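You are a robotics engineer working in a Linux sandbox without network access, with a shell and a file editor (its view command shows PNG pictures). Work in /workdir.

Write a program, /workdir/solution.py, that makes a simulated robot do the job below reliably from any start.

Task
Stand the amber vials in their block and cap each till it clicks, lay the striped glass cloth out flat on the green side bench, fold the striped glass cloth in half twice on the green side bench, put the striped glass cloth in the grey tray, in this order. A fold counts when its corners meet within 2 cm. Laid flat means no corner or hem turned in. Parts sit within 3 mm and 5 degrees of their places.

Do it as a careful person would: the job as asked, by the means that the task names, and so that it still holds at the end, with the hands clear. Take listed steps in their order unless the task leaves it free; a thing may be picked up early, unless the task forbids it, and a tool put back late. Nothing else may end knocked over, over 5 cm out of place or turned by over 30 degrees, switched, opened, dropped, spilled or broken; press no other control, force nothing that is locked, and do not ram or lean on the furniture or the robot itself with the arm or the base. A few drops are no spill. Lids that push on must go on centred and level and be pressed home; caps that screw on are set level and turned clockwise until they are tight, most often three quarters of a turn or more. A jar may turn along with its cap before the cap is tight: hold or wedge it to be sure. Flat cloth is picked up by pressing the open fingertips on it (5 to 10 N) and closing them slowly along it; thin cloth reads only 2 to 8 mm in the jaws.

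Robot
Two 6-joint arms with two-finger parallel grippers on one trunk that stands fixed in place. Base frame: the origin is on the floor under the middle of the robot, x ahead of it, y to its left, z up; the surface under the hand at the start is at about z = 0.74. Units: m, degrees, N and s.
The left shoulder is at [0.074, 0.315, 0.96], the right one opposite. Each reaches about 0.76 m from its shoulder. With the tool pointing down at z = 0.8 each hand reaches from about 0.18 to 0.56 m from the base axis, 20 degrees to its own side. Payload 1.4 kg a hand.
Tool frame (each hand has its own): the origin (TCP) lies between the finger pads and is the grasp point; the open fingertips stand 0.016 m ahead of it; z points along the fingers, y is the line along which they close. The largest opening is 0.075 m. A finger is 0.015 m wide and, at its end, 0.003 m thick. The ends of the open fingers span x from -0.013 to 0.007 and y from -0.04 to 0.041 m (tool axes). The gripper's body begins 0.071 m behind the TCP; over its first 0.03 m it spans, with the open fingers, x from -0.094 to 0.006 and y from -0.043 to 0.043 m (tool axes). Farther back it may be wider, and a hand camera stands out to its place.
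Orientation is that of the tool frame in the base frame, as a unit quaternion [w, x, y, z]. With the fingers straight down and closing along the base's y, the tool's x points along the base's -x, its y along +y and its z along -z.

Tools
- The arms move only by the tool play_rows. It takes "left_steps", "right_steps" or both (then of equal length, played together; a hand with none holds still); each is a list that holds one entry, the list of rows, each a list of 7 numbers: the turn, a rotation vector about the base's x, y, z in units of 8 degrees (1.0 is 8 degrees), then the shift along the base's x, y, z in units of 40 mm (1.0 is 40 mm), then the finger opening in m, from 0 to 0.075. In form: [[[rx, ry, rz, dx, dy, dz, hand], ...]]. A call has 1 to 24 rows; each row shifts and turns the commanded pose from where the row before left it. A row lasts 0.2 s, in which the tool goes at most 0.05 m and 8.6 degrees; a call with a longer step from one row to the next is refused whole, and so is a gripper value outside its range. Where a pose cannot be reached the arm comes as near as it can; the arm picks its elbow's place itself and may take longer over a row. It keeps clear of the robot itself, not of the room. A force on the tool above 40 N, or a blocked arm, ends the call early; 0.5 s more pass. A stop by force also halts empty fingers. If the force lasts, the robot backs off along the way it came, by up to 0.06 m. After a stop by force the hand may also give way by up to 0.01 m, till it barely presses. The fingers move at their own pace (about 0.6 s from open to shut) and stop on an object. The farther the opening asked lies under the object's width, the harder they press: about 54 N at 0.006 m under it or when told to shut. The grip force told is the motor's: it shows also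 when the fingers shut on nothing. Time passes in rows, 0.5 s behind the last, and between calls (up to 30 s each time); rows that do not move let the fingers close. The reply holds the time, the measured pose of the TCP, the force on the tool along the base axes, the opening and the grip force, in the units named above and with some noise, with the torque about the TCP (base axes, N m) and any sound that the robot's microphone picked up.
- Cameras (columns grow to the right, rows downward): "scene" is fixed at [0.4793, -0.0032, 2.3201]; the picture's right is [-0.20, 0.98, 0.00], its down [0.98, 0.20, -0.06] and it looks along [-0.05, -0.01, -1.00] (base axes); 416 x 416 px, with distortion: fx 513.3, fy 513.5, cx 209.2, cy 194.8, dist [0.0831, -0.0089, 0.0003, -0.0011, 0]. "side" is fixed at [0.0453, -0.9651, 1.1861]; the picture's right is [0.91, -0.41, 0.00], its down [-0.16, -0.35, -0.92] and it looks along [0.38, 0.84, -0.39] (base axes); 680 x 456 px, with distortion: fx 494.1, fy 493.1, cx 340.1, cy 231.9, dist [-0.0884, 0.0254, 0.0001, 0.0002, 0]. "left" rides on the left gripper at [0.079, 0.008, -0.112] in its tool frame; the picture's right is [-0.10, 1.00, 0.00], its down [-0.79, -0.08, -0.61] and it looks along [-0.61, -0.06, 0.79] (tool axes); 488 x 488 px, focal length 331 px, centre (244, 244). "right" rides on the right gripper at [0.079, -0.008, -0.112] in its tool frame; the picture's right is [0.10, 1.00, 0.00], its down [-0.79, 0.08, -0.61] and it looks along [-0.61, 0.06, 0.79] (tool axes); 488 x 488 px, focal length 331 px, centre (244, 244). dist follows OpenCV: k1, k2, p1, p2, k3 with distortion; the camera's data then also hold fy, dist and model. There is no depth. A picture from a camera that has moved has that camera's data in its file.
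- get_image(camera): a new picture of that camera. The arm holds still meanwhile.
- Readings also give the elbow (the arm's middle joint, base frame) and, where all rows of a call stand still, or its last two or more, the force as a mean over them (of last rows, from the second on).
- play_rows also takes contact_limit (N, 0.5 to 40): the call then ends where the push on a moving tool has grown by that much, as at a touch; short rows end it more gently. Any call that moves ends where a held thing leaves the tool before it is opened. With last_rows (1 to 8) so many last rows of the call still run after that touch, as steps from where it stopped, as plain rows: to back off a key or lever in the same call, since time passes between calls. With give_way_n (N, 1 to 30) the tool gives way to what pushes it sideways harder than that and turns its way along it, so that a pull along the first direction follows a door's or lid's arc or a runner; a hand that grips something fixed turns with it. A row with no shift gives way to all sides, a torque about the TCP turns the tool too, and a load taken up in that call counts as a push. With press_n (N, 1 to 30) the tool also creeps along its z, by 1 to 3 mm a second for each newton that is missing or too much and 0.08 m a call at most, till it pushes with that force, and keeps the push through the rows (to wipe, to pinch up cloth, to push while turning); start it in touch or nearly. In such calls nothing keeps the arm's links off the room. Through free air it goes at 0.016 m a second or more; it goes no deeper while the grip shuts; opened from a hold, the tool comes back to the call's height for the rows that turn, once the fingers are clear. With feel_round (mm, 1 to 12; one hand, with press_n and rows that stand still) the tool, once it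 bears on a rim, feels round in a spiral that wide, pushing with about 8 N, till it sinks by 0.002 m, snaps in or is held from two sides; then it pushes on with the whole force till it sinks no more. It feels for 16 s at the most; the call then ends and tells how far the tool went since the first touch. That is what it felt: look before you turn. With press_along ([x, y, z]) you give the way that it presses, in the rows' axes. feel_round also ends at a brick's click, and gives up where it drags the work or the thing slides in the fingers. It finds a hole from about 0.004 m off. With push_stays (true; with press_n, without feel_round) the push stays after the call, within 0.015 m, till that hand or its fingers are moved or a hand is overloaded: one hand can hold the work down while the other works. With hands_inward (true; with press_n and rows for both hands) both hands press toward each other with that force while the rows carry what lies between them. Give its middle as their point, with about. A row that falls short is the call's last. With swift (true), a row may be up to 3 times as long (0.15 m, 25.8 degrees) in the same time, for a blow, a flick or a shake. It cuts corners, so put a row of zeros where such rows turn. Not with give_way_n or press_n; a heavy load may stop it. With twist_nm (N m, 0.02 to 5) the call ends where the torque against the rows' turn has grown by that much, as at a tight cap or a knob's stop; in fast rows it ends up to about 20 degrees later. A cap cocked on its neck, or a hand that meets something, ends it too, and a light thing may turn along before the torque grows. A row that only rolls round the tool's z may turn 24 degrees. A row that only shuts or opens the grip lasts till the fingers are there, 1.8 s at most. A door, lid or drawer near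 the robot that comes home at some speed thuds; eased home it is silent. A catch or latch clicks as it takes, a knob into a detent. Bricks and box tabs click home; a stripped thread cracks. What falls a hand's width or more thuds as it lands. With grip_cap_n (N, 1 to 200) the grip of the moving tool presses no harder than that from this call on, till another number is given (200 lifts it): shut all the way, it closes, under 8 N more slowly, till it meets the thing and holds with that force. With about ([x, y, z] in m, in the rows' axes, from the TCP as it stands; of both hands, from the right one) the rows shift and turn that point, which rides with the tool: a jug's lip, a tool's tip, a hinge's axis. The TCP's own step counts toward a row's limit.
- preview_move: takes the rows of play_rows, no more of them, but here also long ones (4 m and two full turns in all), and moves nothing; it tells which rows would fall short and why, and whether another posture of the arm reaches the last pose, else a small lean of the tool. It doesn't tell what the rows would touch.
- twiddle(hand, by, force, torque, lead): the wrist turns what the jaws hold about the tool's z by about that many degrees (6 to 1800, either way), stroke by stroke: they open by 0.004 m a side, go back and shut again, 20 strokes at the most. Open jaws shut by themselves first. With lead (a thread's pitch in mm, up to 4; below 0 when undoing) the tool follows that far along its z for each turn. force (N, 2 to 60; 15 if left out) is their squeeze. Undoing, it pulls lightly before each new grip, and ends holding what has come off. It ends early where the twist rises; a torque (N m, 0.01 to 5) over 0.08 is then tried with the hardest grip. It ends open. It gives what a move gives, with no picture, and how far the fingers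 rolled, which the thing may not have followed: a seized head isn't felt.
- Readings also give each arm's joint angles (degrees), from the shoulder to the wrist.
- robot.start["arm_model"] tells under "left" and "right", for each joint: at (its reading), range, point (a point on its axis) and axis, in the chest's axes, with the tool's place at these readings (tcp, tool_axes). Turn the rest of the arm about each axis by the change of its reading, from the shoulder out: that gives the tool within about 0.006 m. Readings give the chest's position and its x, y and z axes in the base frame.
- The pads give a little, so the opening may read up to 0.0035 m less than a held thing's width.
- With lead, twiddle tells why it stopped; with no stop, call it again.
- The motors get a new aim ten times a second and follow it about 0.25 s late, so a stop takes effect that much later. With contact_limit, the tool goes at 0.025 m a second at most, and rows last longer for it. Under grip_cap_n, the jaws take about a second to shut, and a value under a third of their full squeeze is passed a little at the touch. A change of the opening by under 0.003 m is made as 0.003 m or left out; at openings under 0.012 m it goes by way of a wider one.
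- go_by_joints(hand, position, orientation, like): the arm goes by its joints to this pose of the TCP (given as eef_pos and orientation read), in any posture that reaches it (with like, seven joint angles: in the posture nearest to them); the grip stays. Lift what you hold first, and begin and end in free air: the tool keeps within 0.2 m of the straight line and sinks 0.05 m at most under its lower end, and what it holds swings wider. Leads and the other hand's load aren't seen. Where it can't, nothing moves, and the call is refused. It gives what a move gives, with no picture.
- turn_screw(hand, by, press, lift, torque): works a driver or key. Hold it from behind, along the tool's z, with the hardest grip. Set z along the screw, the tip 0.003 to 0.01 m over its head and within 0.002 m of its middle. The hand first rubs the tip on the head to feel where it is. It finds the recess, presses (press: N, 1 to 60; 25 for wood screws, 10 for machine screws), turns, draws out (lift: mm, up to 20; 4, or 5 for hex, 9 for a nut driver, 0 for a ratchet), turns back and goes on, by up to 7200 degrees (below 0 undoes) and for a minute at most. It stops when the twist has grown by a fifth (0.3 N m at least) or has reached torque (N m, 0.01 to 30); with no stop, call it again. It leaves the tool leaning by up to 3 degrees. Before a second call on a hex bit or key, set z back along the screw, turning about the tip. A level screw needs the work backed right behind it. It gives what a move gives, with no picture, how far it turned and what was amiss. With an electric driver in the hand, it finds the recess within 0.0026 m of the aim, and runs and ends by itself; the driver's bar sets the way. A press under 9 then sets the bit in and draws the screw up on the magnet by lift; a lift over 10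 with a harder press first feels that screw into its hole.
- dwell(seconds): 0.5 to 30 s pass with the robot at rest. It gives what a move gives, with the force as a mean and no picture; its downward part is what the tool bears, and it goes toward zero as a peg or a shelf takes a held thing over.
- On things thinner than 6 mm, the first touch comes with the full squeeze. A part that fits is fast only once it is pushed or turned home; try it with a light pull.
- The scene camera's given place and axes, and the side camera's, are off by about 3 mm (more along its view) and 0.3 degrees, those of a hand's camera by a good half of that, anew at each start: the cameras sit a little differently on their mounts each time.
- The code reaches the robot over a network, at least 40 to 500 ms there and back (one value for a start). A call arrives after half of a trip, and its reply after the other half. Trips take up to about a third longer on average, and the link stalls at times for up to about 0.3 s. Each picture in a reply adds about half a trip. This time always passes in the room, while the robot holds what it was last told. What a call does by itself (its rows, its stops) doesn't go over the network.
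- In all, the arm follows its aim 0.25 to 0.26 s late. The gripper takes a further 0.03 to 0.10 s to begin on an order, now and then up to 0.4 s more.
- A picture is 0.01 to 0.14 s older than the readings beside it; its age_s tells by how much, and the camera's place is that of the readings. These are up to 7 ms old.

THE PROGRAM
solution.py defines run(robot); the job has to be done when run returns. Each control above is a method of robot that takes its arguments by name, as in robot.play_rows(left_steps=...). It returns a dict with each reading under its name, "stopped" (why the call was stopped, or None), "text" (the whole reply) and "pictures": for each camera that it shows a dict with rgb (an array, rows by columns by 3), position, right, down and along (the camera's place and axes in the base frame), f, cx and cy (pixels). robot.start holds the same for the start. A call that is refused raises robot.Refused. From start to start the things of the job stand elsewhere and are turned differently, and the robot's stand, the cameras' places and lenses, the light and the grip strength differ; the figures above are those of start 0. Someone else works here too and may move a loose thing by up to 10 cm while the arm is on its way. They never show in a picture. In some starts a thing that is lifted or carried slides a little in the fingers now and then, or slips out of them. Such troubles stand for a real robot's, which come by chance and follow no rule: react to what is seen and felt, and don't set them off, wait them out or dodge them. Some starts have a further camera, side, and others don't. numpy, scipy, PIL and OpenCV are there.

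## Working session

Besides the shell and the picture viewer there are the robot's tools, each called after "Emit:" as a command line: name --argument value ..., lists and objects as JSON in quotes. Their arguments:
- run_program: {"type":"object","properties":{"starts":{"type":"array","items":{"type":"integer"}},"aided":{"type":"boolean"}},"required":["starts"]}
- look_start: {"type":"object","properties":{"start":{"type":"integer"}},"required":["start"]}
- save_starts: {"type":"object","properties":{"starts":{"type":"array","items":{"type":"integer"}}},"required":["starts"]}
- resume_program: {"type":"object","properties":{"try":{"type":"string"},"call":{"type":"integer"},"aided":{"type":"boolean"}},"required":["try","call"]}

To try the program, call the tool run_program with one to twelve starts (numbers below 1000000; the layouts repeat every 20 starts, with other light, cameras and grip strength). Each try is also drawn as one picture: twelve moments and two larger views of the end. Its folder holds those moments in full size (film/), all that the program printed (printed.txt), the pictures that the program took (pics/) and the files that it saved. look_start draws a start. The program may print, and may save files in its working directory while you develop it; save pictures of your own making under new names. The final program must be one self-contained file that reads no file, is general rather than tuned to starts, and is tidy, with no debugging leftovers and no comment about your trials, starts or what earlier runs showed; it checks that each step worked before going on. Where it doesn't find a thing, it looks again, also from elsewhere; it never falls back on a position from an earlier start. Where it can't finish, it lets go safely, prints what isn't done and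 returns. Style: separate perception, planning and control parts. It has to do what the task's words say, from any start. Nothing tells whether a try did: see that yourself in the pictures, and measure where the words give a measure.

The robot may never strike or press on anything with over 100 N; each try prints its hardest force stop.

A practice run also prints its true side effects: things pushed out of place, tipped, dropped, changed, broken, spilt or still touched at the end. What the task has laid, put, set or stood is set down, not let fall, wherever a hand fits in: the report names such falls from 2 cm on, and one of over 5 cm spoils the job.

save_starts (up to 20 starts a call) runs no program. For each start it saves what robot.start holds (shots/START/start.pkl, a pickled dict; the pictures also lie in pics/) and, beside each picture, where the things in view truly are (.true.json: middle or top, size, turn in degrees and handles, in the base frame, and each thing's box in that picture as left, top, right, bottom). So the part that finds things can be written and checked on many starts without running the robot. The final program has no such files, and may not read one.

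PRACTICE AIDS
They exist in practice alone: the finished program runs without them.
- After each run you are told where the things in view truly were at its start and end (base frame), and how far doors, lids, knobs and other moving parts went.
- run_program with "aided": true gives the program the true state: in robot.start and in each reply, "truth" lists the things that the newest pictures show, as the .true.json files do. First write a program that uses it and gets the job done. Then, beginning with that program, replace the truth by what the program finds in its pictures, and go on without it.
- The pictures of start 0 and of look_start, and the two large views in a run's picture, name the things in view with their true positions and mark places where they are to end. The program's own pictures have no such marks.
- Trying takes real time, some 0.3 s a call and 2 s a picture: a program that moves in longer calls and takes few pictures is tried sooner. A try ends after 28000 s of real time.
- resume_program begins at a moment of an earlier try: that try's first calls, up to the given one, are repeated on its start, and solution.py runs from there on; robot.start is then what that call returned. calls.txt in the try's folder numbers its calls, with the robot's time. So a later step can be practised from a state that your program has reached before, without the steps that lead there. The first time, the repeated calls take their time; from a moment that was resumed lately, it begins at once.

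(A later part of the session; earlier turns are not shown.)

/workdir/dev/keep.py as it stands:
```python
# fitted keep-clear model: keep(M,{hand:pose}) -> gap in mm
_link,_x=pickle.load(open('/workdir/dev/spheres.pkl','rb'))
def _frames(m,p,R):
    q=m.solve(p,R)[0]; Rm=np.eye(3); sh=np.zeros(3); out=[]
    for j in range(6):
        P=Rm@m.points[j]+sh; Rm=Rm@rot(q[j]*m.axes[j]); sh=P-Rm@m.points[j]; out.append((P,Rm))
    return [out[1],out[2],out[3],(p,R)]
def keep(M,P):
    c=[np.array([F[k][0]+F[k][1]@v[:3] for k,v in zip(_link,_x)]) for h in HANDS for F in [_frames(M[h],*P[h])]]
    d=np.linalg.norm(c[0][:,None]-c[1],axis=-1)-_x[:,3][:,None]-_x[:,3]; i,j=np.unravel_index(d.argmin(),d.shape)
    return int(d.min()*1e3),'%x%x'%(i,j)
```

```bash
cd /workdir; cat src/d_ctrl.py src/c_plan.py dev/x_log.py
```

```text
# =====================================================================================================
# Control
# =====================================================================================================

ROW_SHIFT, ROW_TURN, ROW_TIME, ROWS_PER_CALL = 0.04, 8.0, 0.2, 24
JOINT_STIFFNESS = vec(80, 80, 80, 10, 10, 10)


class Trouble(Exception):
    """A step that did not work."""


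class Friction:
    """How far an arm's joints trail their command: by an offset, and by a lag against the way each last moved."""

    def __init__(self):
        self.state = np.column_stack([np.zeros(6), np.radians([0.18, 0.8, 0.55, 0.4, 0.35, 0.3])])
        self.doubt = np.tile(np.diag(np.radians([0.3, 0.1]) ** 2), (6, 1, 1))
        self.side = np.zeros(6)

    def commands(self, at, command, path):
        """Joint commands with which joints that stand at these angles follow the path."""
        commands = []
        for wanted in path:
            moving = np.abs(wanted - at) > np.radians(0.06)
            self.side, at = np.where(moving, np.sign(wanted - at), self.side), np.where(moving, wanted, at)
            command = np.where(moving, wanted + self.state[:, 0] + self.side * self.state[:, 1], command)
            commands.append(command)
        return commands

    def blur(self, degrees):
        self.doubt[:, 0, 0] += np.radians(degrees) ** 2

    def learn(self, trail):
        for j in np.nonzero(self.side)[0]:
            slope = vec(1, self.side[j])
            gain = self.doubt[j] @ slope / (slope @ self.doubt[j] @ slope + np.radians(0.18) ** 2)
            self.state[j] += gain * (trail[j] - slope @ self.state[j])
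            self.doubt[j] += np.diag(np.radians([0.04, 0.01]) ** 2) - np.outer(gain, slope @ self.doubt[j])


class Arms:
    """Moves the two hands. All poses are true ones; the arm models turn them into the robot's own."""

    def __init__(self, robot):
        self.robot, self.reading, self.heard = robot, robot.start, ""
        self.model = {h: ArmModel(robot.start, h) for h in HANDS}
        self.friction = {h: Friction() for h in HANDS}
        self.told = {h: self.read(h) for h in HANDS}
        self.goal = {h: self.pose(h) for h in HANDS}
        self.jaws = {h: OPEN for h in HANDS}

    def read(self, hand):
        w, x, y, z = self.reading[hand + "_orientation"]
        return np.array(self.reading[hand + "_eef_pos"], float), Rotation.from_quat([x, y, z, w]).as_matrix()

    def joints(self, hand):
        return self.model[hand].solve(*self.read(hand))[0]

    def pose(self, hand):
        return self.model[hand].pose(self.joints(hand))

    def opening(self, hand):
        return float(self.reading[hand + "_opening"])

    def force(self, hand):
        return np.array(self.reading.get(hand + "_mean force", self.reading[hand + "_force"]), float)

    def picture(self, camera, **options):
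        picture = self.robot.get_image(camera=camera)["pictures"][camera]
        return HandView(picture, self.model[camera], self.opening(camera), **options) if camera in HANDS else View(picture)

    def send(self, tracks, **options):
        """Plays one commanded (position, axes, opening) per row and hand. Tells why it stopped, if it did."""
        rows, paths = {h: [] for h in tracks}, {h: [self.told[h]] for h in tracks}
        for row in zip(*tracks.values()):
            steps = {h: (rotvec(R @ paths[h][-1][1].T), p - paths[h][-1][0]) for h, (p, R, _) in zip(tracks, row)}
            longest = max(max(np.degrees(norm(turn)) / 8.5, norm(shift) / 0.049) for turn, shift in steps.values())
            parts = int(longest) + 1
            for (hand, (turn, shift)), (_, _, jaws) in list(zip(steps.items(), row)) * parts:
                values = *np.degrees(turn) / parts / ROW_TURN, *shift / parts / ROW_SHIFT, np.clip(jaws, 0, OPEN)
                rows[hand].append([round(float(v), 6) for v in values])
                paths[hand].append((paths[hand][-1][0] + shift / parts, rot(turn / parts) @ paths[hand][-1][1]))
        count, self.heard = len(next(iter(rows.values()))), ""
        size = int(np.ceil(count / np.ceil(count / ROWS_PER_CALL)))
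        for first in range(0, count, size):
            try:
                self.reading = self.robot.play_rows(**{h + "_steps": [rows[h][first:first + size]] for h in rows}, **options)
            except self.robot.Refused as refusal:
                self.relax(*rows)
                return str(refusal)
            self.heard += self.reading["text"]
            for hand in rows:
                self.jaws[hand], self.told[hand] = rows[hand][first:first + size][-1][6], paths[hand][first:first + size + 1][-1]
            stopped = self.reading["stopped"] or next((key for key in self.reading if "out of reach" in key), None)
            if stopped:
                self.relax(*rows)
                return stopped
        return None

    def relax(self, *hands):
        """Makes the pose that a hand has got to its command and its goal, so that it no longer presses or pulls."""
        for hand in hands:
            at, self.told[hand] = self.reading, self.read(hand)
            try:
                self.reading = self.robot.go_by_joints(hand=hand, position=at[hand + "_eef_pos"],
                                                       orientation=at[hand + "_orientation"], like=at[hand + "_joint angles"])
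            except self.robot.Refused:
                self.friction[hand].blur(1.0)
            self.goal[hand], self.friction[hand].side = self.pose(hand), np.zeros(6)

    def follow(self, tracks, **options):
        """Leads the hands along true (position, axes, opening) rows, allowing for the joints' friction."""
        commanded = {}
        for hand, track in tracks.items():
            model, path = self.model[hand], [self.model[hand].joints(p, R) for p, R, _ in track]
            commands = self.friction[hand].commands(self.joints(hand), model.solve(*self.told[hand])[0], path)
            commanded[hand] = [(*model.forward(q), row[2]) for q, row in zip(commands, track)]
            self.friction[hand].blur(0.1 * min(norm(path[-1] - self.joints(hand)), 1.0))
            self.goal[hand] = track[-1][:2]
        return self.send(commanded, **options)

    def through(self, stations, speed=0.2, **options):
        """Moves through stations, each {hand: (position, axes[, opening])}; the hands arrive together."""
        return self.follow(plan_rows(self.model, self.goal, self.jaws, stations, speed), **options)

    def move(self, hand, p, R=None, jaws=None, **options):
        R = self.goal[hand][1] if R is None else R
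        return self.through([{hand: (p, R, self.jaws[hand] if jaws is None else jaws)}], **options)

    def shift(self, hand, by, **options):
        return self.move(hand, self.goal[hand][0] + by, **options)

    def hold(self, jaws, rows=1, **options):
        """Keeps the commands and sets the {hand: opening}."""
        return self.send({h: [(*self.told[h], jaws[h])] * rows for h in jaws}, **options)

    def settle(self, *hands, within=0.001, tries=2):
        """Brings hands that are in free air closer to their goals."""
        for attempt in range(tries + 1):
            tracks = {}
            for hand in hands:
                self.friction[hand].learn(self.model[hand].solve(*self.told[hand])[0] - self.joints(hand))
                (p, R), (goal, axes) = self.pose(hand), self.goal[hand]
                if norm(p - goal) > within or norm(rotvec(R @ axes.T)) > 12 * within:
                    tracks[hand] = [(goal, axes, self.jaws[hand])]
            if not tracks or attempt == tries or self.follow(tracks):
                return

    def lead(self, hand, force):
        """By how much the joints' commands must lead the joints for this force at the TCP."""
        points, axes, tcp, _ = self.model[hand].chain(self.joints(hand))
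        return np.cross(axes, tcp - points) @ force / JOINT_STIFFNESS

    def push(self, forces, rows=4):
        """Adds {hand: force} to what the hands exert."""
        tracks = {}
        for hand, force in forces.items():
            model, lead = self.model[hand], self.lead(hand, force)
            told = model.solve(*self.told[hand])[0]
            tracks[hand] = [(*model.forward(told + lead * min(k / rows, 1)), self.jaws[hand]) for k in range(1, rows + 2)]
        return self.send(tracks)

    def feel_down(self, hand, newtons):
        """Presses what is held down and feels round until it sinks."""
        if not self.hold({hand: self.jaws[hand]}, rows=2, press_n=newtons, press_along=[0, 0, -1], feel_round=5):
            self.relax(hand)


# =====================================================================================================
# Planning: paths, views and grips
# =====================================================================================================

def line(model, start, end, count):
    """Poses from start to end: straight where the arm can, else by way of its joints."""
    (p0, R0), (p1, R1) = start, end
    turn, parts = rotvec(R1 @ R0.T), np.arange(1, count + 1) / count
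    poses = [(p0 + (p1 - p0) * s, rot(turn * s) @ R0) for s in parts]
    if min(model.margin(p, R) for p, R in poses) < min(model.margin(p0, R0), model.margin(p1, R1), 1.5) - 0.2:
        q0, q1 = model.joints(p0, R0), model.joints(p1, R1)
        poses = [model.pose(q0 + (q1 - q0) * s) for s in parts]
    return poses


def plan_rows(models, poses, jaws, stations, speed, turn_speed=38.0):
    """One (position, axes, opening) per row and hand, from the present poses through the stations."""
    hands = [h for h in HANDS if any(h in station for station in stations)]
    tracks, jaws = {h: [] for h in hands}, dict(jaws)
    for station in stations:
        goals = {h: (np.asarray(station[h][0], float), station[h][1]) if h in station else poses[h] for h in hands}
        jaws.update({h: station[h][2] for h in station if len(station[h]) > 2})
        count = 1
        while True:
            lines = {h: line(models[h], poses[h], goals[h], count) for h in hands}
            excess = max(max(norm(b[0] - a[0]) / speed, np.degrees(norm(rotvec(b[1] @ a[1].T))) / turn_speed)
                         for h in hands for a, b in zip([poses[h]] + lines[h], lines[h])) / 0.2
            if excess <= 1.0 or count > 200:
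                break
            count = max(count + 1, int(np.ceil(count * excess)))
        for h in hands:
            tracks[h] += [(p, R, jaws[h]) for p, R in lines[h]]
        poses = goals
    return tracks


def lookout(model, outward, heading):
    """A high pose near the arm's base, turned this many degrees to the arm's own side."""
    side = np.sign(model.base[1])
    return at_height(model.base, 1.0) + 0.22 * direction(side * outward), tool_axes(side * heading, 5)


def gaze(model, target, distance, turn=0.0, tilt=0.0, row=120):
    """A pose from which the hand camera sees the target clear of the fingers, as near to the wishes as the arm gets."""
    sight = model.seat[1] @ unit([0, (row - 244) / 331, 1])
    options = [(abs(t - tilt) + 0.3 * abs(a - turn), t, a) for t in range(-20, 61, 4) for a in turn + np.arange(-90, 91, 15)]
    for _, t, a in sorted(options):
        R = tool_axes(model.radial(target) + a, t)
        p = target - R @ (distance * sight + model.seat[0])
        if p[2] > BENCH_Z + 0.10 and model.margin(p, R) > 3 and model.distance(p) > 0.17:
            return p, R
    return None


def hand_cloud(model, opening):
    """Points on the fingers, the gripper's body, the wrist and the camera, in the tool's axes."""
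    corners = gripper_slabs(opening).reshape(-1, 2, 2, 2, 3)
    steps = [np.array([(1 - s, s) for s in np.linspace(0, 1, n)]) for n in (4, 5, 2)]
    points = np.einsum("ai,bj,ck,nijkx->nabcx", *steps, corners).reshape(-1, 3)
    wrist = [circle(0.036, 10)[0] + (0, 0, z) for z in (-0.1, -0.13, -0.16)]
    camera = model.seat[0] + np.array(np.meshgrid(*[(-0.013, 0.013)] * 3)).reshape(3, -1).T
    rod = np.linspace(model.seat[0], (0.02, 0, model.seat[0][2]), 5) + (0, 0, 0.008)
    return np.vstack([points, *wrist, camera, rod])


class Room:
    """What a hand must keep clear of: posts (x, y, radius, top) on the bench, and the wall behind it."""

    def __init__(self, posts, survey):
        self.posts, self.wall = np.array(posts, float).reshape(-1, 4), survey.bench.pose[0] + BENCH_DEPTH
        self.on_bench = lambda spot: survey.ends[0] + 0.06 < spot[1] < survey.ends[1] - 0.06

    def clearance(self, points):
        beside = np.linalg.norm(points[:, None, :2] - self.posts[:, :2], axis=2) - self.posts[:, 2]
        return min(np.maximum(beside, 2 * (points[:, 2:] - self.posts[:, 3])).min(initial=1.0), self.wall - points[:, 0].max())


class Grip:
    """How an upright part is held: the tool's tilt, and the part's foot in the tool's axes."""

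    def __init__(self, kind, tilt):
        sine, cosine = np.sin(np.radians(tilt)), np.cos(np.radians(tilt))
        point = vec(-0.002, 0, 0.007) if kind is VIAL else vec(0.0005, 0, 0.0105)
        height = 0.035 if kind is VIAL else 0.002 + 0.0055 * cosine + 0.0065 * abs(sine)
        self.kind, self.tilt, self.foot = kind, tilt, point + height * vec(sine, 0, cosine)
        self.wide, self.loose = 2 * kind.radius + 0.016, 2 * kind.radius + 0.007

    def pose(self, foot, heading):
        R = tool_axes(heading, self.tilt)
        return foot - R @ self.foot, R

    def placed(self, tool):
        """Foot and axis of the part when the tool has this pose."""
        return tool[0] + tool[1] @ self.foot, tool[1] @ tool_axes(0, self.tilt)[2]

    def see(self, view):
        """Measures how the part sits in the fingers. Tells whether it was made out."""
        (p, R), (foot, axis), kind = view.tool, self.placed(view.tool), self.kind
        best = kind.fit(view, foot, axis, R, (0.0012, 0.0005, 0.0005, 0.006))
        if best[2] < 0.7:
            pivot = p + R @ vec(0, 0, 0.009)
            tries = [(pivot + turn @ (foot - pivot) + R @ shift, turn @ axis)
                     for turn in (rot(lean * R[:, 1]) for lean in (0, -0.2, 0.2, -0.4, 0.4))
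                     for shift in ((0, 0, 0), (0, 0, 0.005), (0, 0, 0.01), (-0.005, 0, 0), (0.005, 0, 0))]
            slid = max((kind.fit(view, *start, R, (0.003, 0.0005, 0.003, 0.1)) for start in tries), key=lambda fit: fit[2])
            best = slid if slid[2] > best[2] + 0.25 else best
        note("  held", (R.T @ (best[0] - p) - self.foot) * 1e3, "lean %.1f" % np.degrees(np.cross(axis, best[1]) @ R[:, 1]), "%.2f" % best[2])
        if best[2] > 0.45:
            axis = R.T @ best[1]
            self.foot, self.tilt = R.T @ (best[0] - p), float(np.degrees(np.arctan2(-axis[0], -axis[2])))
        view.hide(kind.hull(*self.placed(view.tool)), 3)
        return best[2] > 0.45

    def best_heading(self, model, foot, opening, room, across=None):
        """(cost, heading) of the best way to hold the hand at a part that stands here, if given across the block."""
        cloud, best = hand_cloud(model, opening), (np.inf, None)
        wish, most, space = (model.radial(foot), 130, 0.012) if across is None else (across, 40, 0.006)
        for turn in sorted(range(-most, most + 1, 10), key=abs):
            p, R = self.pose(foot, wish + turn)
            cost = 0.01 * abs(turn)
            margin = min(model.margin(p + z * UP, R) for z in (0.0, 0.085))
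            if cost < best[0] and margin > 1.5:
                points = p + cloud @ R.T
                gap = min(room.clearance(points), points[cloud[:, 2] < -0.05, 2].min() - BENCH_Z - 0.004)
                best = min(best, (cost + max(6 - margin, 0) / 3 + (3 * max(1 - gap / space, 0)) ** 2, wish + turn))
        return best


def plan_pick(model, kind, source, room, target, across):
    """(cost, grip, heading) for taking a part so that it can also be put on the target, if there is one."""
    best = (np.inf, None, None)
    for tilt in (5, 0, 10, 15, -5, 20, -10, 25, 30, -15, 35, -20, 40, 45, 50):
        grip, cost = Grip(kind, tilt), abs(tilt - 3) / 15
        if cost < best[0]:
            take, heading = grip.best_heading(model, source, grip.wide, room)
            if target is not None and cost + take < best[0]:
                cost += grip.best_heading(model, target, grip.loose, room, across)[0]
            if cost + take < best[0]:
                best = (cost + take, grip, heading)
    return best


def free_spot(model, grip, room):
    """(foot, heading) for setting a held part down within easy reach and apart from everything."""
    spots = [at_height(model.base, BENCH_Z) + r * direction(a) for r in np.arange(0.26, 0.5, 0.03) for a in range(-50, 51, 8)]
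    spots = [(max(0.06 - room.clearance(spot[None] - UP), 0) * 100 + abs(model.distance(spot) - 0.36) * 10, tuple(spot))
             for spot in spots if spot[0] > room.wall - BENCH_DEPTH + 0.05 and room.on_bench(spot)]
    options = [(cost + best[0], spot, best[1]) for cost, spot in sorted(spots)[:12]
               for best in [grip.best_heading(model, vec(*spot), grip.wide, room)] if best[1] is not None]
    return (vec(*min(options)[1]), min(options)[2]) if options else None


import pickle, time, json
np.set_printoptions(precision=4, suppress=True, linewidth=160)
_LOG=open('note.txt','w')
def note(*a):
    print(*a,file=_LOG); _LOG.flush()
class Log:
    def __init__(s,robot):
        s.r=robot; s.Refused=robot.Refused; s.start=robot.start; s.log=[('start',{},s.slim(robot.start))]; s.n=0; s.truth=robot.start.get('truth'); s.t0=time.time()
    def slim(s,r):
        r=dict(r); r['pictures']={c:{k:v for k,v in p.items() if k!='rgb'} for c,p in r.get('pictures',{}).items()}; return r
    def __getattr__(s,n):
        def f(**k):
            t=time.time()
            r=getattr(s.r,n)(**k); r['real']=time.time()-t; s.log.append((n,k,s.slim(r))); s.n+=1
            if r.get('truth'): s.truth=r['truth']
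            ex={a:b for a,b in r.items() if not (a.startswith(('left_','right_','chest','stopped in')) or 'allow a turn' in a or a in('text','t','truth','pictures','real','taken')) and b is not None}
            if ex: note('   #%d t=%s %s'%(s.n,r.get('t'),n),ex)
            return r
        return f
    def save(s):
        pickle.dump(s.log,open('log.pkl','wb')); note('real time',time.time()-s.t0)
    def thing(s,name): return [t for t in s.truth if name in t['name']]
_DBG=[]; _R=[]
def dbg(view,things,name,mark=None):
    im=view.rgb[:,:,::-1].copy(); im[view.clear==0]=im[view.clear==0]*0.7+(40,0,0); k=2
    im=cv2.resize(im,None,fx=k,fy=k,interpolation=cv2.INTER_CUBIC); px=[]
    for K,f,a in things: px+=list(view.project(f+K.outline(view.position-f-0.5*K.height*a,a)[0]))
    if mark is not None: px+=list(view.project(mark.outline(view)[1]))
    for q in px: cv2.circle(im,tuple(int(round(v)) for v in np.clip((q+0.5)*k-0.5,-99,1999)),1,(0,255,255),-1)
    cv2.imwrite('d%03d_%s.png'%(_R[0].n,name),im[60:620,200:760])
def truth_near(p):
    t=[t for t in (_R[0].truth or []) if 'centre' in t]
    if not t: return ''
    t=sorted(t,key=lambda t:norm(np.array(t['centre'])-p))[:2]
    return [(a['name'][:7],np.round((np.array(a['centre'])-p)*1e3).astype(int).tolist()[:2],a.get('foot_top_z'),a.get('tilt')) for a in t if norm((np.array(a['centre'])-p)[:2])<0.02]
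def run(robot):
    R=Log(robot); _R.append(R)
    try: go(R)
    except Exception:
        import traceback; note(traceback.format_exc()); print(traceback.format_exc()[-300:])
    finally: R.save()
def cloth_truth():
    c=_R[0].thing('cloth') if _R[0].truth else []
    return (np.array(c[0]['own_corners']),c[0]) if c else (None,None)
def tell(tag):
    C,c=cloth_truth()
    if C is None: return note('T',tag,'#',_R[0].n)
    d=lambda i,j:int(norm(C[i]-C[j])*1e3)
    note('T',tag,'#',_R[0].n,'t',_R[0].log[-1][2].get('t'),str(np.round(C*1e3).astype(int).tolist()).replace(' ',''),c['lies_open'],'top',c['top_z'],'d01,32,03,12,02,13',d(0,1),d(3,2),d(0,3),d(1,2),d(0,2),d(1,3))
def truth(tag,cam='side'):
    R=_R[0]
    if not R.truth: return
    if cam is None: R.get_image(camera='scene'); return tell(tag)
    for k in {cam,'side'}:
        if k in R.start['pictures']: cv2.imwrite('s%03d_%s_%s.png'%(R.n,tag.split()[0],k),R.get_image(camera=k)['pictures'][k]['rgb'][:,:,::-1])
    if 'side' not in R.start['pictures']: R.get_image(camera='scene')
    tell(tag)
_LAST={}
def mosaic(views,plan,z=.742):
    ws=[];ims=[]
    for v in views:
        px=plan.pixels(v,z).astype(np.float32); ins=cv2.remap(cv2.distanceTransform(np.pad(v.clear,1).astype(np.uint8),cv2.DIST_L2,3)[1:-1,1:-1],px,None,cv2.INTER_LINEAR)
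        h=v.position[2]-z; sp=np.sum((plan.xy-v.position[:2])**2,-1); ws.append((np.clip(ins/15-.07,0,1)**2*h**6/(h*h+sp)**5)**4+1e-20); ims.append(cv2.remap(v.rgb[:,:,::-1].copy(),px,None,cv2.INTER_CUBIC))
    ws=np.array(ws); return ((ws[...,None]*np.array(ims)).sum(0)/ws.sum(0)[...,None]).astype(np.uint8)
def show(m,tag,views):
    c=(m.outline.max(0)+m.outline.min(0))/2 if len(m.outline) else vec(.45,0,0); plan=Plan(c[:2]-(.25,.325),c[:2]+(.25,.325),.001); im=mosaic(views,plan)[:500,:650].copy()
    f=lambda p:tuple(np.clip(plan.index(p)[::-1],-99,1999).astype(int).tolist()); C,c=cloth_truth()
    for k,p in enumerate([] if C is None else C): cv2.circle(im,f(p),9,(0,255,255) if k in(1,2) else (255,0,255),1)
    cv2.putText(im,'%d:%d %.2f'%(START,_R[0].n,m.area),(4,24),0,.8,(0,255,255),2)
    _LAST.update(im=im,f=f,name='m%04d.jpg'%_R[0].n); cv2.imwrite(_LAST['name'],im); tell(tag)
    S=m.survey; _LOOKS.append(dict(n=_R[0].n,ns=[v.n for v in views],C=C,tray=S.tray.pose.copy(),block=S.block.pose.copy(),open=c and c['lies_open'])); pickle.dump(_LOOKS,open('looks.pkl','wb'))
_LOOKS=[]
_picture=Arms.picture
def _numbered(s,*a,**k):
    v=_picture(s,*a,**k); v.n=_R[0].n; return v
Arms.picture=_numbered
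def mark_places(places):
    for h,p in places.items(): cv2.line(_LAST['im'],*[_LAST['f'](p[:3]+k*.025*direction(p[3]+90)) for k in (1,-1)],(255,80,0),2)
    cv2.imwrite(_LAST['name'],_LAST['im'])
def tell_quad(q,edges=()):
    note('Q %.2f'%q.seen.area,np.round(q.sides*1e3),np.round(q.matches,2),'%.0f %.0f'%(q.bulge*1e3,q.dent*1e3),'flat' if q.is_flat() else '')
def vary(*a): pass
import os
START=int(os.getcwd().split('start')[-1].split('_')[0]) if 'start' in os.getcwd() else 0
def closed(*a): pass

def closeup(C,hand,point,tag):
    pose=gaze(C.models[hand],point,.25,-C.models[hand].radial(point),0,120)
    if pose is None: return
    C.tips.go({hand:pose}); v=C.arms.picture(hand); plan=Plan(point[:2]-.11,point[:2]+.11,.0005); im=mosaic([v],plan)[:436,:436].copy(); T,c=cloth_truth()
    for k,p in enumerate([] if T is None else T): cv2.circle(im,tuple(np.clip(plan.index(p)[::-1],-99,1999).astype(int).tolist()),14,(0,255,255) if k in(1,2) else (255,0,255),1)
    cv2.drawMarker(im,(220,220),(255,80,0),0,10); cv2.putText(im,'%d:%d %s'%(START,_R[0].n,tag),(4,24),0,.8,(0,255,255),2); cv2.imwrite('c%04d.jpg'%_R[0].n,im); tell('close-'+tag)
```

```bash
cd /workdir; ls runs | tail -30; cat dev/sheet.py; cat dev/dry.py; cat dev/t_f3.py
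```

```text
028_start329
028_start330
028_start333
028_start334
028_start336
028_start338
029_start348
029_start350
029_start356
029_start358
029_start368
029_start370
029_start376
029_start378
029_start388
029_start390
029_start396
029_start398
030_start408
030_start410
030_start416
030_start418
030_start428
030_start430
030_start436
030_start438
030_start448
030_start450
030_start456
030_start458
# sheet.py RUN cols scale start[:first[:last]] ... -> dev/m0.png of the mosaics
import sys,glob,cv2,numpy as np
run,cols,k=sys.argv[1],int(sys.argv[2]),float(sys.argv[3]); ims=[]
for a in sys.argv[4:]:
    p=a.split(':'); fs=sorted(glob.glob('/workdir/runs/%s_start%s/m0*.jpg'%(run,p[0]))+glob.glob('/workdir/runs/%s_start%s/m1*.jpg'%(run,p[0])))
    fs=fs[int(p[1]) if len(p)>1 else 0:int(p[2]) if len(p)>2 else None]
    ims+=[cv2.resize(cv2.imread(f),None,fx=k,fy=k,interpolation=cv2.INTER_AREA) for f in fs]
h,w=ims[0].shape[:2]; ims=[cv2.resize(i,(w,h)) for i in ims]+[np.zeros((h,w,3),np.uint8)]*(-len(ims)%cols)
cv2.imwrite('/workdir/dev/m0.png',np.vstack([np.hstack(ims[i:i+cols]) for i in range(0,len(ims),cols)]))
# kinematic dry run of the cloth primitives with a painted cloth
exec(open('/workdir/dev/rp.py').read())
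import json,traceback
def truth(*a): pass
def show(*a): pass
def mark_places(*a): pass
exec(open('/workdir/dev/keep.py').read())
def gap(P,o): return keep(M,P)
def vary(*a): pass
def closed(*a): pass
def closeup(*a): pass
if os.environ.get('NOTE'):
    def note(*a):
        if a[0].strip()==os.environ['NOTE']: print(*a[1:],end='; ')
CAL=pickle.load(open('/workdir/runs/016_start4/cal.pkl','rb'))
class Bot:
    class Refused(Exception): pass
    def __init__(s):
        s.start=CAL['start']; s.r=dict(s.start); s.r['t']=0; s.M={h:ArmModel(s.start,h) for h in HANDS}; s.poly=None; s.W=None; s.bad=[]; s.taut=.55; globals()['M']=s.M; s.gap=(999,''); s.trunk=(999,''); s.lean=0
    def play_rows(s,**k):
        r=s.r=dict(s.r,stopped=None,text=''); tr={}
        for h in HANDS:
            if h+'_steps' not in k: continue
            tr[h]=[]
            w,x,y,z=r[h+'_orientation']; Rm=Rotation.from_quat([x,y,z,w]).as_matrix(); p=np.array(r[h+'_eef_pos'])
            for row in k[h+'_steps'][0]:
                p=p+np.array(row[3:6])*.04; Rm=rot(np.radians(np.array(row[:3])*8))@Rm
                tr[h].append((p,Rm))
                if s.M[h].solve(p,Rm)[1]<-.3: s.bad.append((h,np.round(p,2).tolist(),round(s.M[h].solve(p,Rm)[1],1)))
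            x,y,z,w=Rotation.from_matrix(Rm).as_quat(); r[h+'_orientation']=[w,x,y,z]; r[h+'_eef_pos']=p; r[h+'_opening']=max(row[6],.004)
        n=len(next(iter(tr.values())))
        for i in list(range(0,n,2))+[n-1]:
            P={h:tr[h][i] if h in tr else (np.array(r[h+'_eef_pos']),Rotation.from_quat(np.roll(r[h+'_orientation'],-1)).as_matrix()) for h in HANDS}
            g=gap(P,max(r['left_opening'],r['right_opening'])); who='@'+'/'.join('%s%d'%(f.name[:4],f.lineno) for f in traceback.extract_stack() if 'e_ucloth' in f.filename)[-16:]+':%d/%d'%(i,n)
            s.gap=min(s.gap,(g[0],g[1]+who))
            for p,Rm in P.values():
                b=p-.245*Rm[:,2]; s.trunk=min(s.trunk,(int(1e3*np.hypot(b[0],max(abs(b[1])-.08,0))),who)); s.lean=max(s.lean,int(np.degrees(np.arccos(-Rm[2,2]))))
        r['t']+=.2*len(next(v for n,v in k.items() if 'steps' in n)[0])+.8
        return r
    def go_by_joints(s,**k): return s.r
    def get_image(s,camera):
        A=s.W.arms; m=A.model[camera]; p,Rm=A.read(camera); ax=Rm@m.seat[1]
        pic=dict(rgb=np.full((488,488,3),(110,150,118),np.uint8),position=p+Rm@m.seat[0],right=ax[:,0],down=ax[:,1],along=ax[:,2],f=331,cx=244,cy=244)
        v=HandView(pic,m,.075); (c,sx,sy,psi)=s.poly
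        P=v.on_plane(np.stack(np.meshgrid(np.arange(488),np.arange(488)),-1),.742)-c; P=P@rot([0,0,np.radians(psi)]); ins=(abs(P[...,0])<sx/2)&(abs(P[...,1])<sy/2)
        pic['rgb'][ins]=(200,190,180); pic['rgb'][ins&((P[...,0]+sx/2)%.056<.009)]=(160,50,45)
        return dict(s.r,pictures={camera:pic})
def setup(k):
    T=json.load(open(glob.glob('/workdir/shots/%d/**/*scene*.true.json'%k,recursive=True)[0])); T=T if isinstance(T,list) else T.get('things',T)
    g=lambda n:[t for t in T if n in t['name']][-1]; c=lambda t:np.array(t.get('centre',t.get('top')))
    B=Bot(); W=B.W=Workplace(B); S=W.survey=Survey(W.models); b,t=g('block'),g('tray')
    turn=lambda t:np.radians(([v for n,v in t.items() if 'turn' in n or 'yaw' in n][0]+90+90)%180-90)
    S.bench.put((c(b)[0]-.2,0,0)); S.block.put((*c(b)[:2],turn(b))); S.tray.put((*c(t)[:2],turn(t))); S.ends=(c(b)[1]-1.06,c(b)[1]+.32)
    Mover.find=lambda s:None
    return B,W,ClothWork(W)
def attempt(B,name,f):
    B.bad=[]; t=B.r['t']; B.gap=(999,''); B.trunk=(999,''); B.lean=0
    try: f(); res=''
    except Trouble as e: res='TROUBLE %s'%e
    except Exception: res=traceback.format_exc()[-600:]
    return ' %s %ds g%d%s t%d%s l%d %s%s'%(name,B.r['t']-t,*(B.gap if B.gap[0]<12 else (B.gap[0],'')),*(B.trunk if B.trunk[0]<195 else (B.trunk[0],'')),B.lean,res,B.bad[:1] or '')
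FLIP=[False]
def tell_quad(q): pass
def vial_gap(B,W):
    return 0
if __name__=='__main__':
  for k in [int(a) for a in sys.argv[1:]]:
    B,W,C=setup(k); out=[]
    def lookq(c,sx,sy,psi=0,y=None): B.poly=(c,sx,sy,psi); return C.look(y and "left")
    ap=C.tips.apart; C.tips.apart=lambda:min(ap(),B.taut)
    def act(kind,c,sx,sy,taut=9,side=0):
        m=lookq(c,sx,sy).seen; B.taut=taut
        G=single_grasps(m,W.models,None) if kind=='hang' else far_grasps(m) if kind=='pair' else [g for g in edge_grasps(m) if g.side==side]
        if kind=='deep':
            for g in G: g.tips['left'].match=.3
        P=SpreadPlan(W.models); P.wide=.045; ch=P.best_of(G,C.room())
        if ch is None: raise Trouble('no grasp %d'%len(G))
        ch[0].turn_over=FLIP[0]
        C.hang(ch[1],.045) if kind=='hang' else C.spread_by(*ch,.045); B.taut=9
    out.append(attempt(B,'room',C.make_room))
    if not os.environ.get('FOLDS'):
        out.append(attempt(B,'hang',lambda:act('hang',C.spot(),.18,.4)))
        out.append(attempt(B,'diag',lambda:act('pair',C.spot(),.336,.474,.55)))
        for n in (1,-1): out.append(attempt(B,'edge%d'%n,lambda:act('edge',C.spot(),.336,.474,.43,n)))
        FLIP[0]=True
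        for n in (1,-1): out.append(attempt(B,'flip%d'%n,lambda:act('edge',C.spot(),.336,.474,.43,n)))
        FLIP[0]=False
        def unf(c,sx,sy):
            P=SpreadPlan(W.models); g,pl=P.choose(lookq(c,sx,sy),C.room()); assert P.wide<.04; B.taut=.43
            C.hang(pl,P.wide) if len(pl)==1 else C.spread_by(g,pl,P.wide); B.taut=9
        out.append(attempt(B,'unf1',lambda:unf(C.crease+(.07,0,0),.168,.474))); out.append(attempt(B,'unf2',lambda:unf(C.crease+(.07,.118,0),.174,.237)))
        q=lookq(C.spot(),.336,.474)
        for n in range(4): out.append(attempt(B,'tw%d'%n,lambda:C.smooth_corner(C.nearer_hand(q.corners[n]),*q.true_corner(n),.005,5,3,.01)))
    out.append(attempt(B,'f1',lambda:C.fold_lengthwise(lookq(C.spot(),.336,.474))))
    mid=C.crease+(.07,0,0)
    out.append(attempt(B,'f2',lambda:C.fold_across(lookq(mid,.168,.474,0,.1))))
    out.append(attempt(B,'if',lambda:C.iron_fold(lookq(mid+(0,.118,0),.174,.237,0,.1))))
    out.append(attempt(B,'stow',lambda:C.stow(lookq(mid+(0,.118,0),.174,.237,0,.1))))
    out.append(attempt(B,'lookt',lambda:C.look('right')))
    if k%2: out.append(attempt(B,'room2',C.make_room))
    out.append(attempt(B,'back',lambda:(C.put_back(C.tray),C.put_back(C.block))))
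    print(k,'edge %.2f mid %.2f'%(C.edge,C.centre[1]),'|'.join(out),flush=True)
import re,sys,glob,numpy as np
def C(l): return np.array(eval(re.search(r'\[\[.*\]\]',l).group(0)),float)
I=lambda v:str(np.round(v).astype(int).tolist()).replace(' ','')
for run in sys.argv[1:]:
  for d in sorted(glob.glob('/workdir/runs/%s_start*'%run)):
    L=open(d+'/note.txt',errors='ignore').read().split('\n'); cur=None; last=None
    for l in L:
        if l.startswith('FOLD 2'): cur=dict(head=re.sub("[{}':,]",'',l[7:]),b=last,op=None,laid=None,at='')
        if cur and l.startswith('  lifted'): cur['op']=float(re.findall(r'0\.\d+',l)[0])*1e3
        if cur and l.startswith('  nip'): cur['nip']=[np.array(x.split(),float) for x in re.findall(r'\[([^\]]*)\]',l)]
        if cur and l.startswith('  at'): cur['at']=l[4:]
        if cur and l.startswith('T laid') and '[[' in l: cur['laid']=C(l)
        if l.startswith('T look') and '[[' in l:
            last=C(l)
            if cur and 'nip' in cur:
                b=cur['b']; o=np.argsort(b[:,1]); top,bot=o[:2],o[2:]; top=top[np.argsort(b[top,2])]; e,h,s,t=cur['nip'][:4]
                print(d[-12:],'#'+l.split()[3],cur['head'],'op',cur['op'],'edge-c %d hem-c %d'%(e[1]-b[top,1].mean(),h[1]-b[bot,1].mean()),'bottom moved',I((last[bot]-b[bot]).mean(0)[:2]),'top-bottom',I(last[top[0]]-last[bot].mean(0)),I(last[top[1]]-last[bot].mean(0)),'at',cur['at'])
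            cur=None
```

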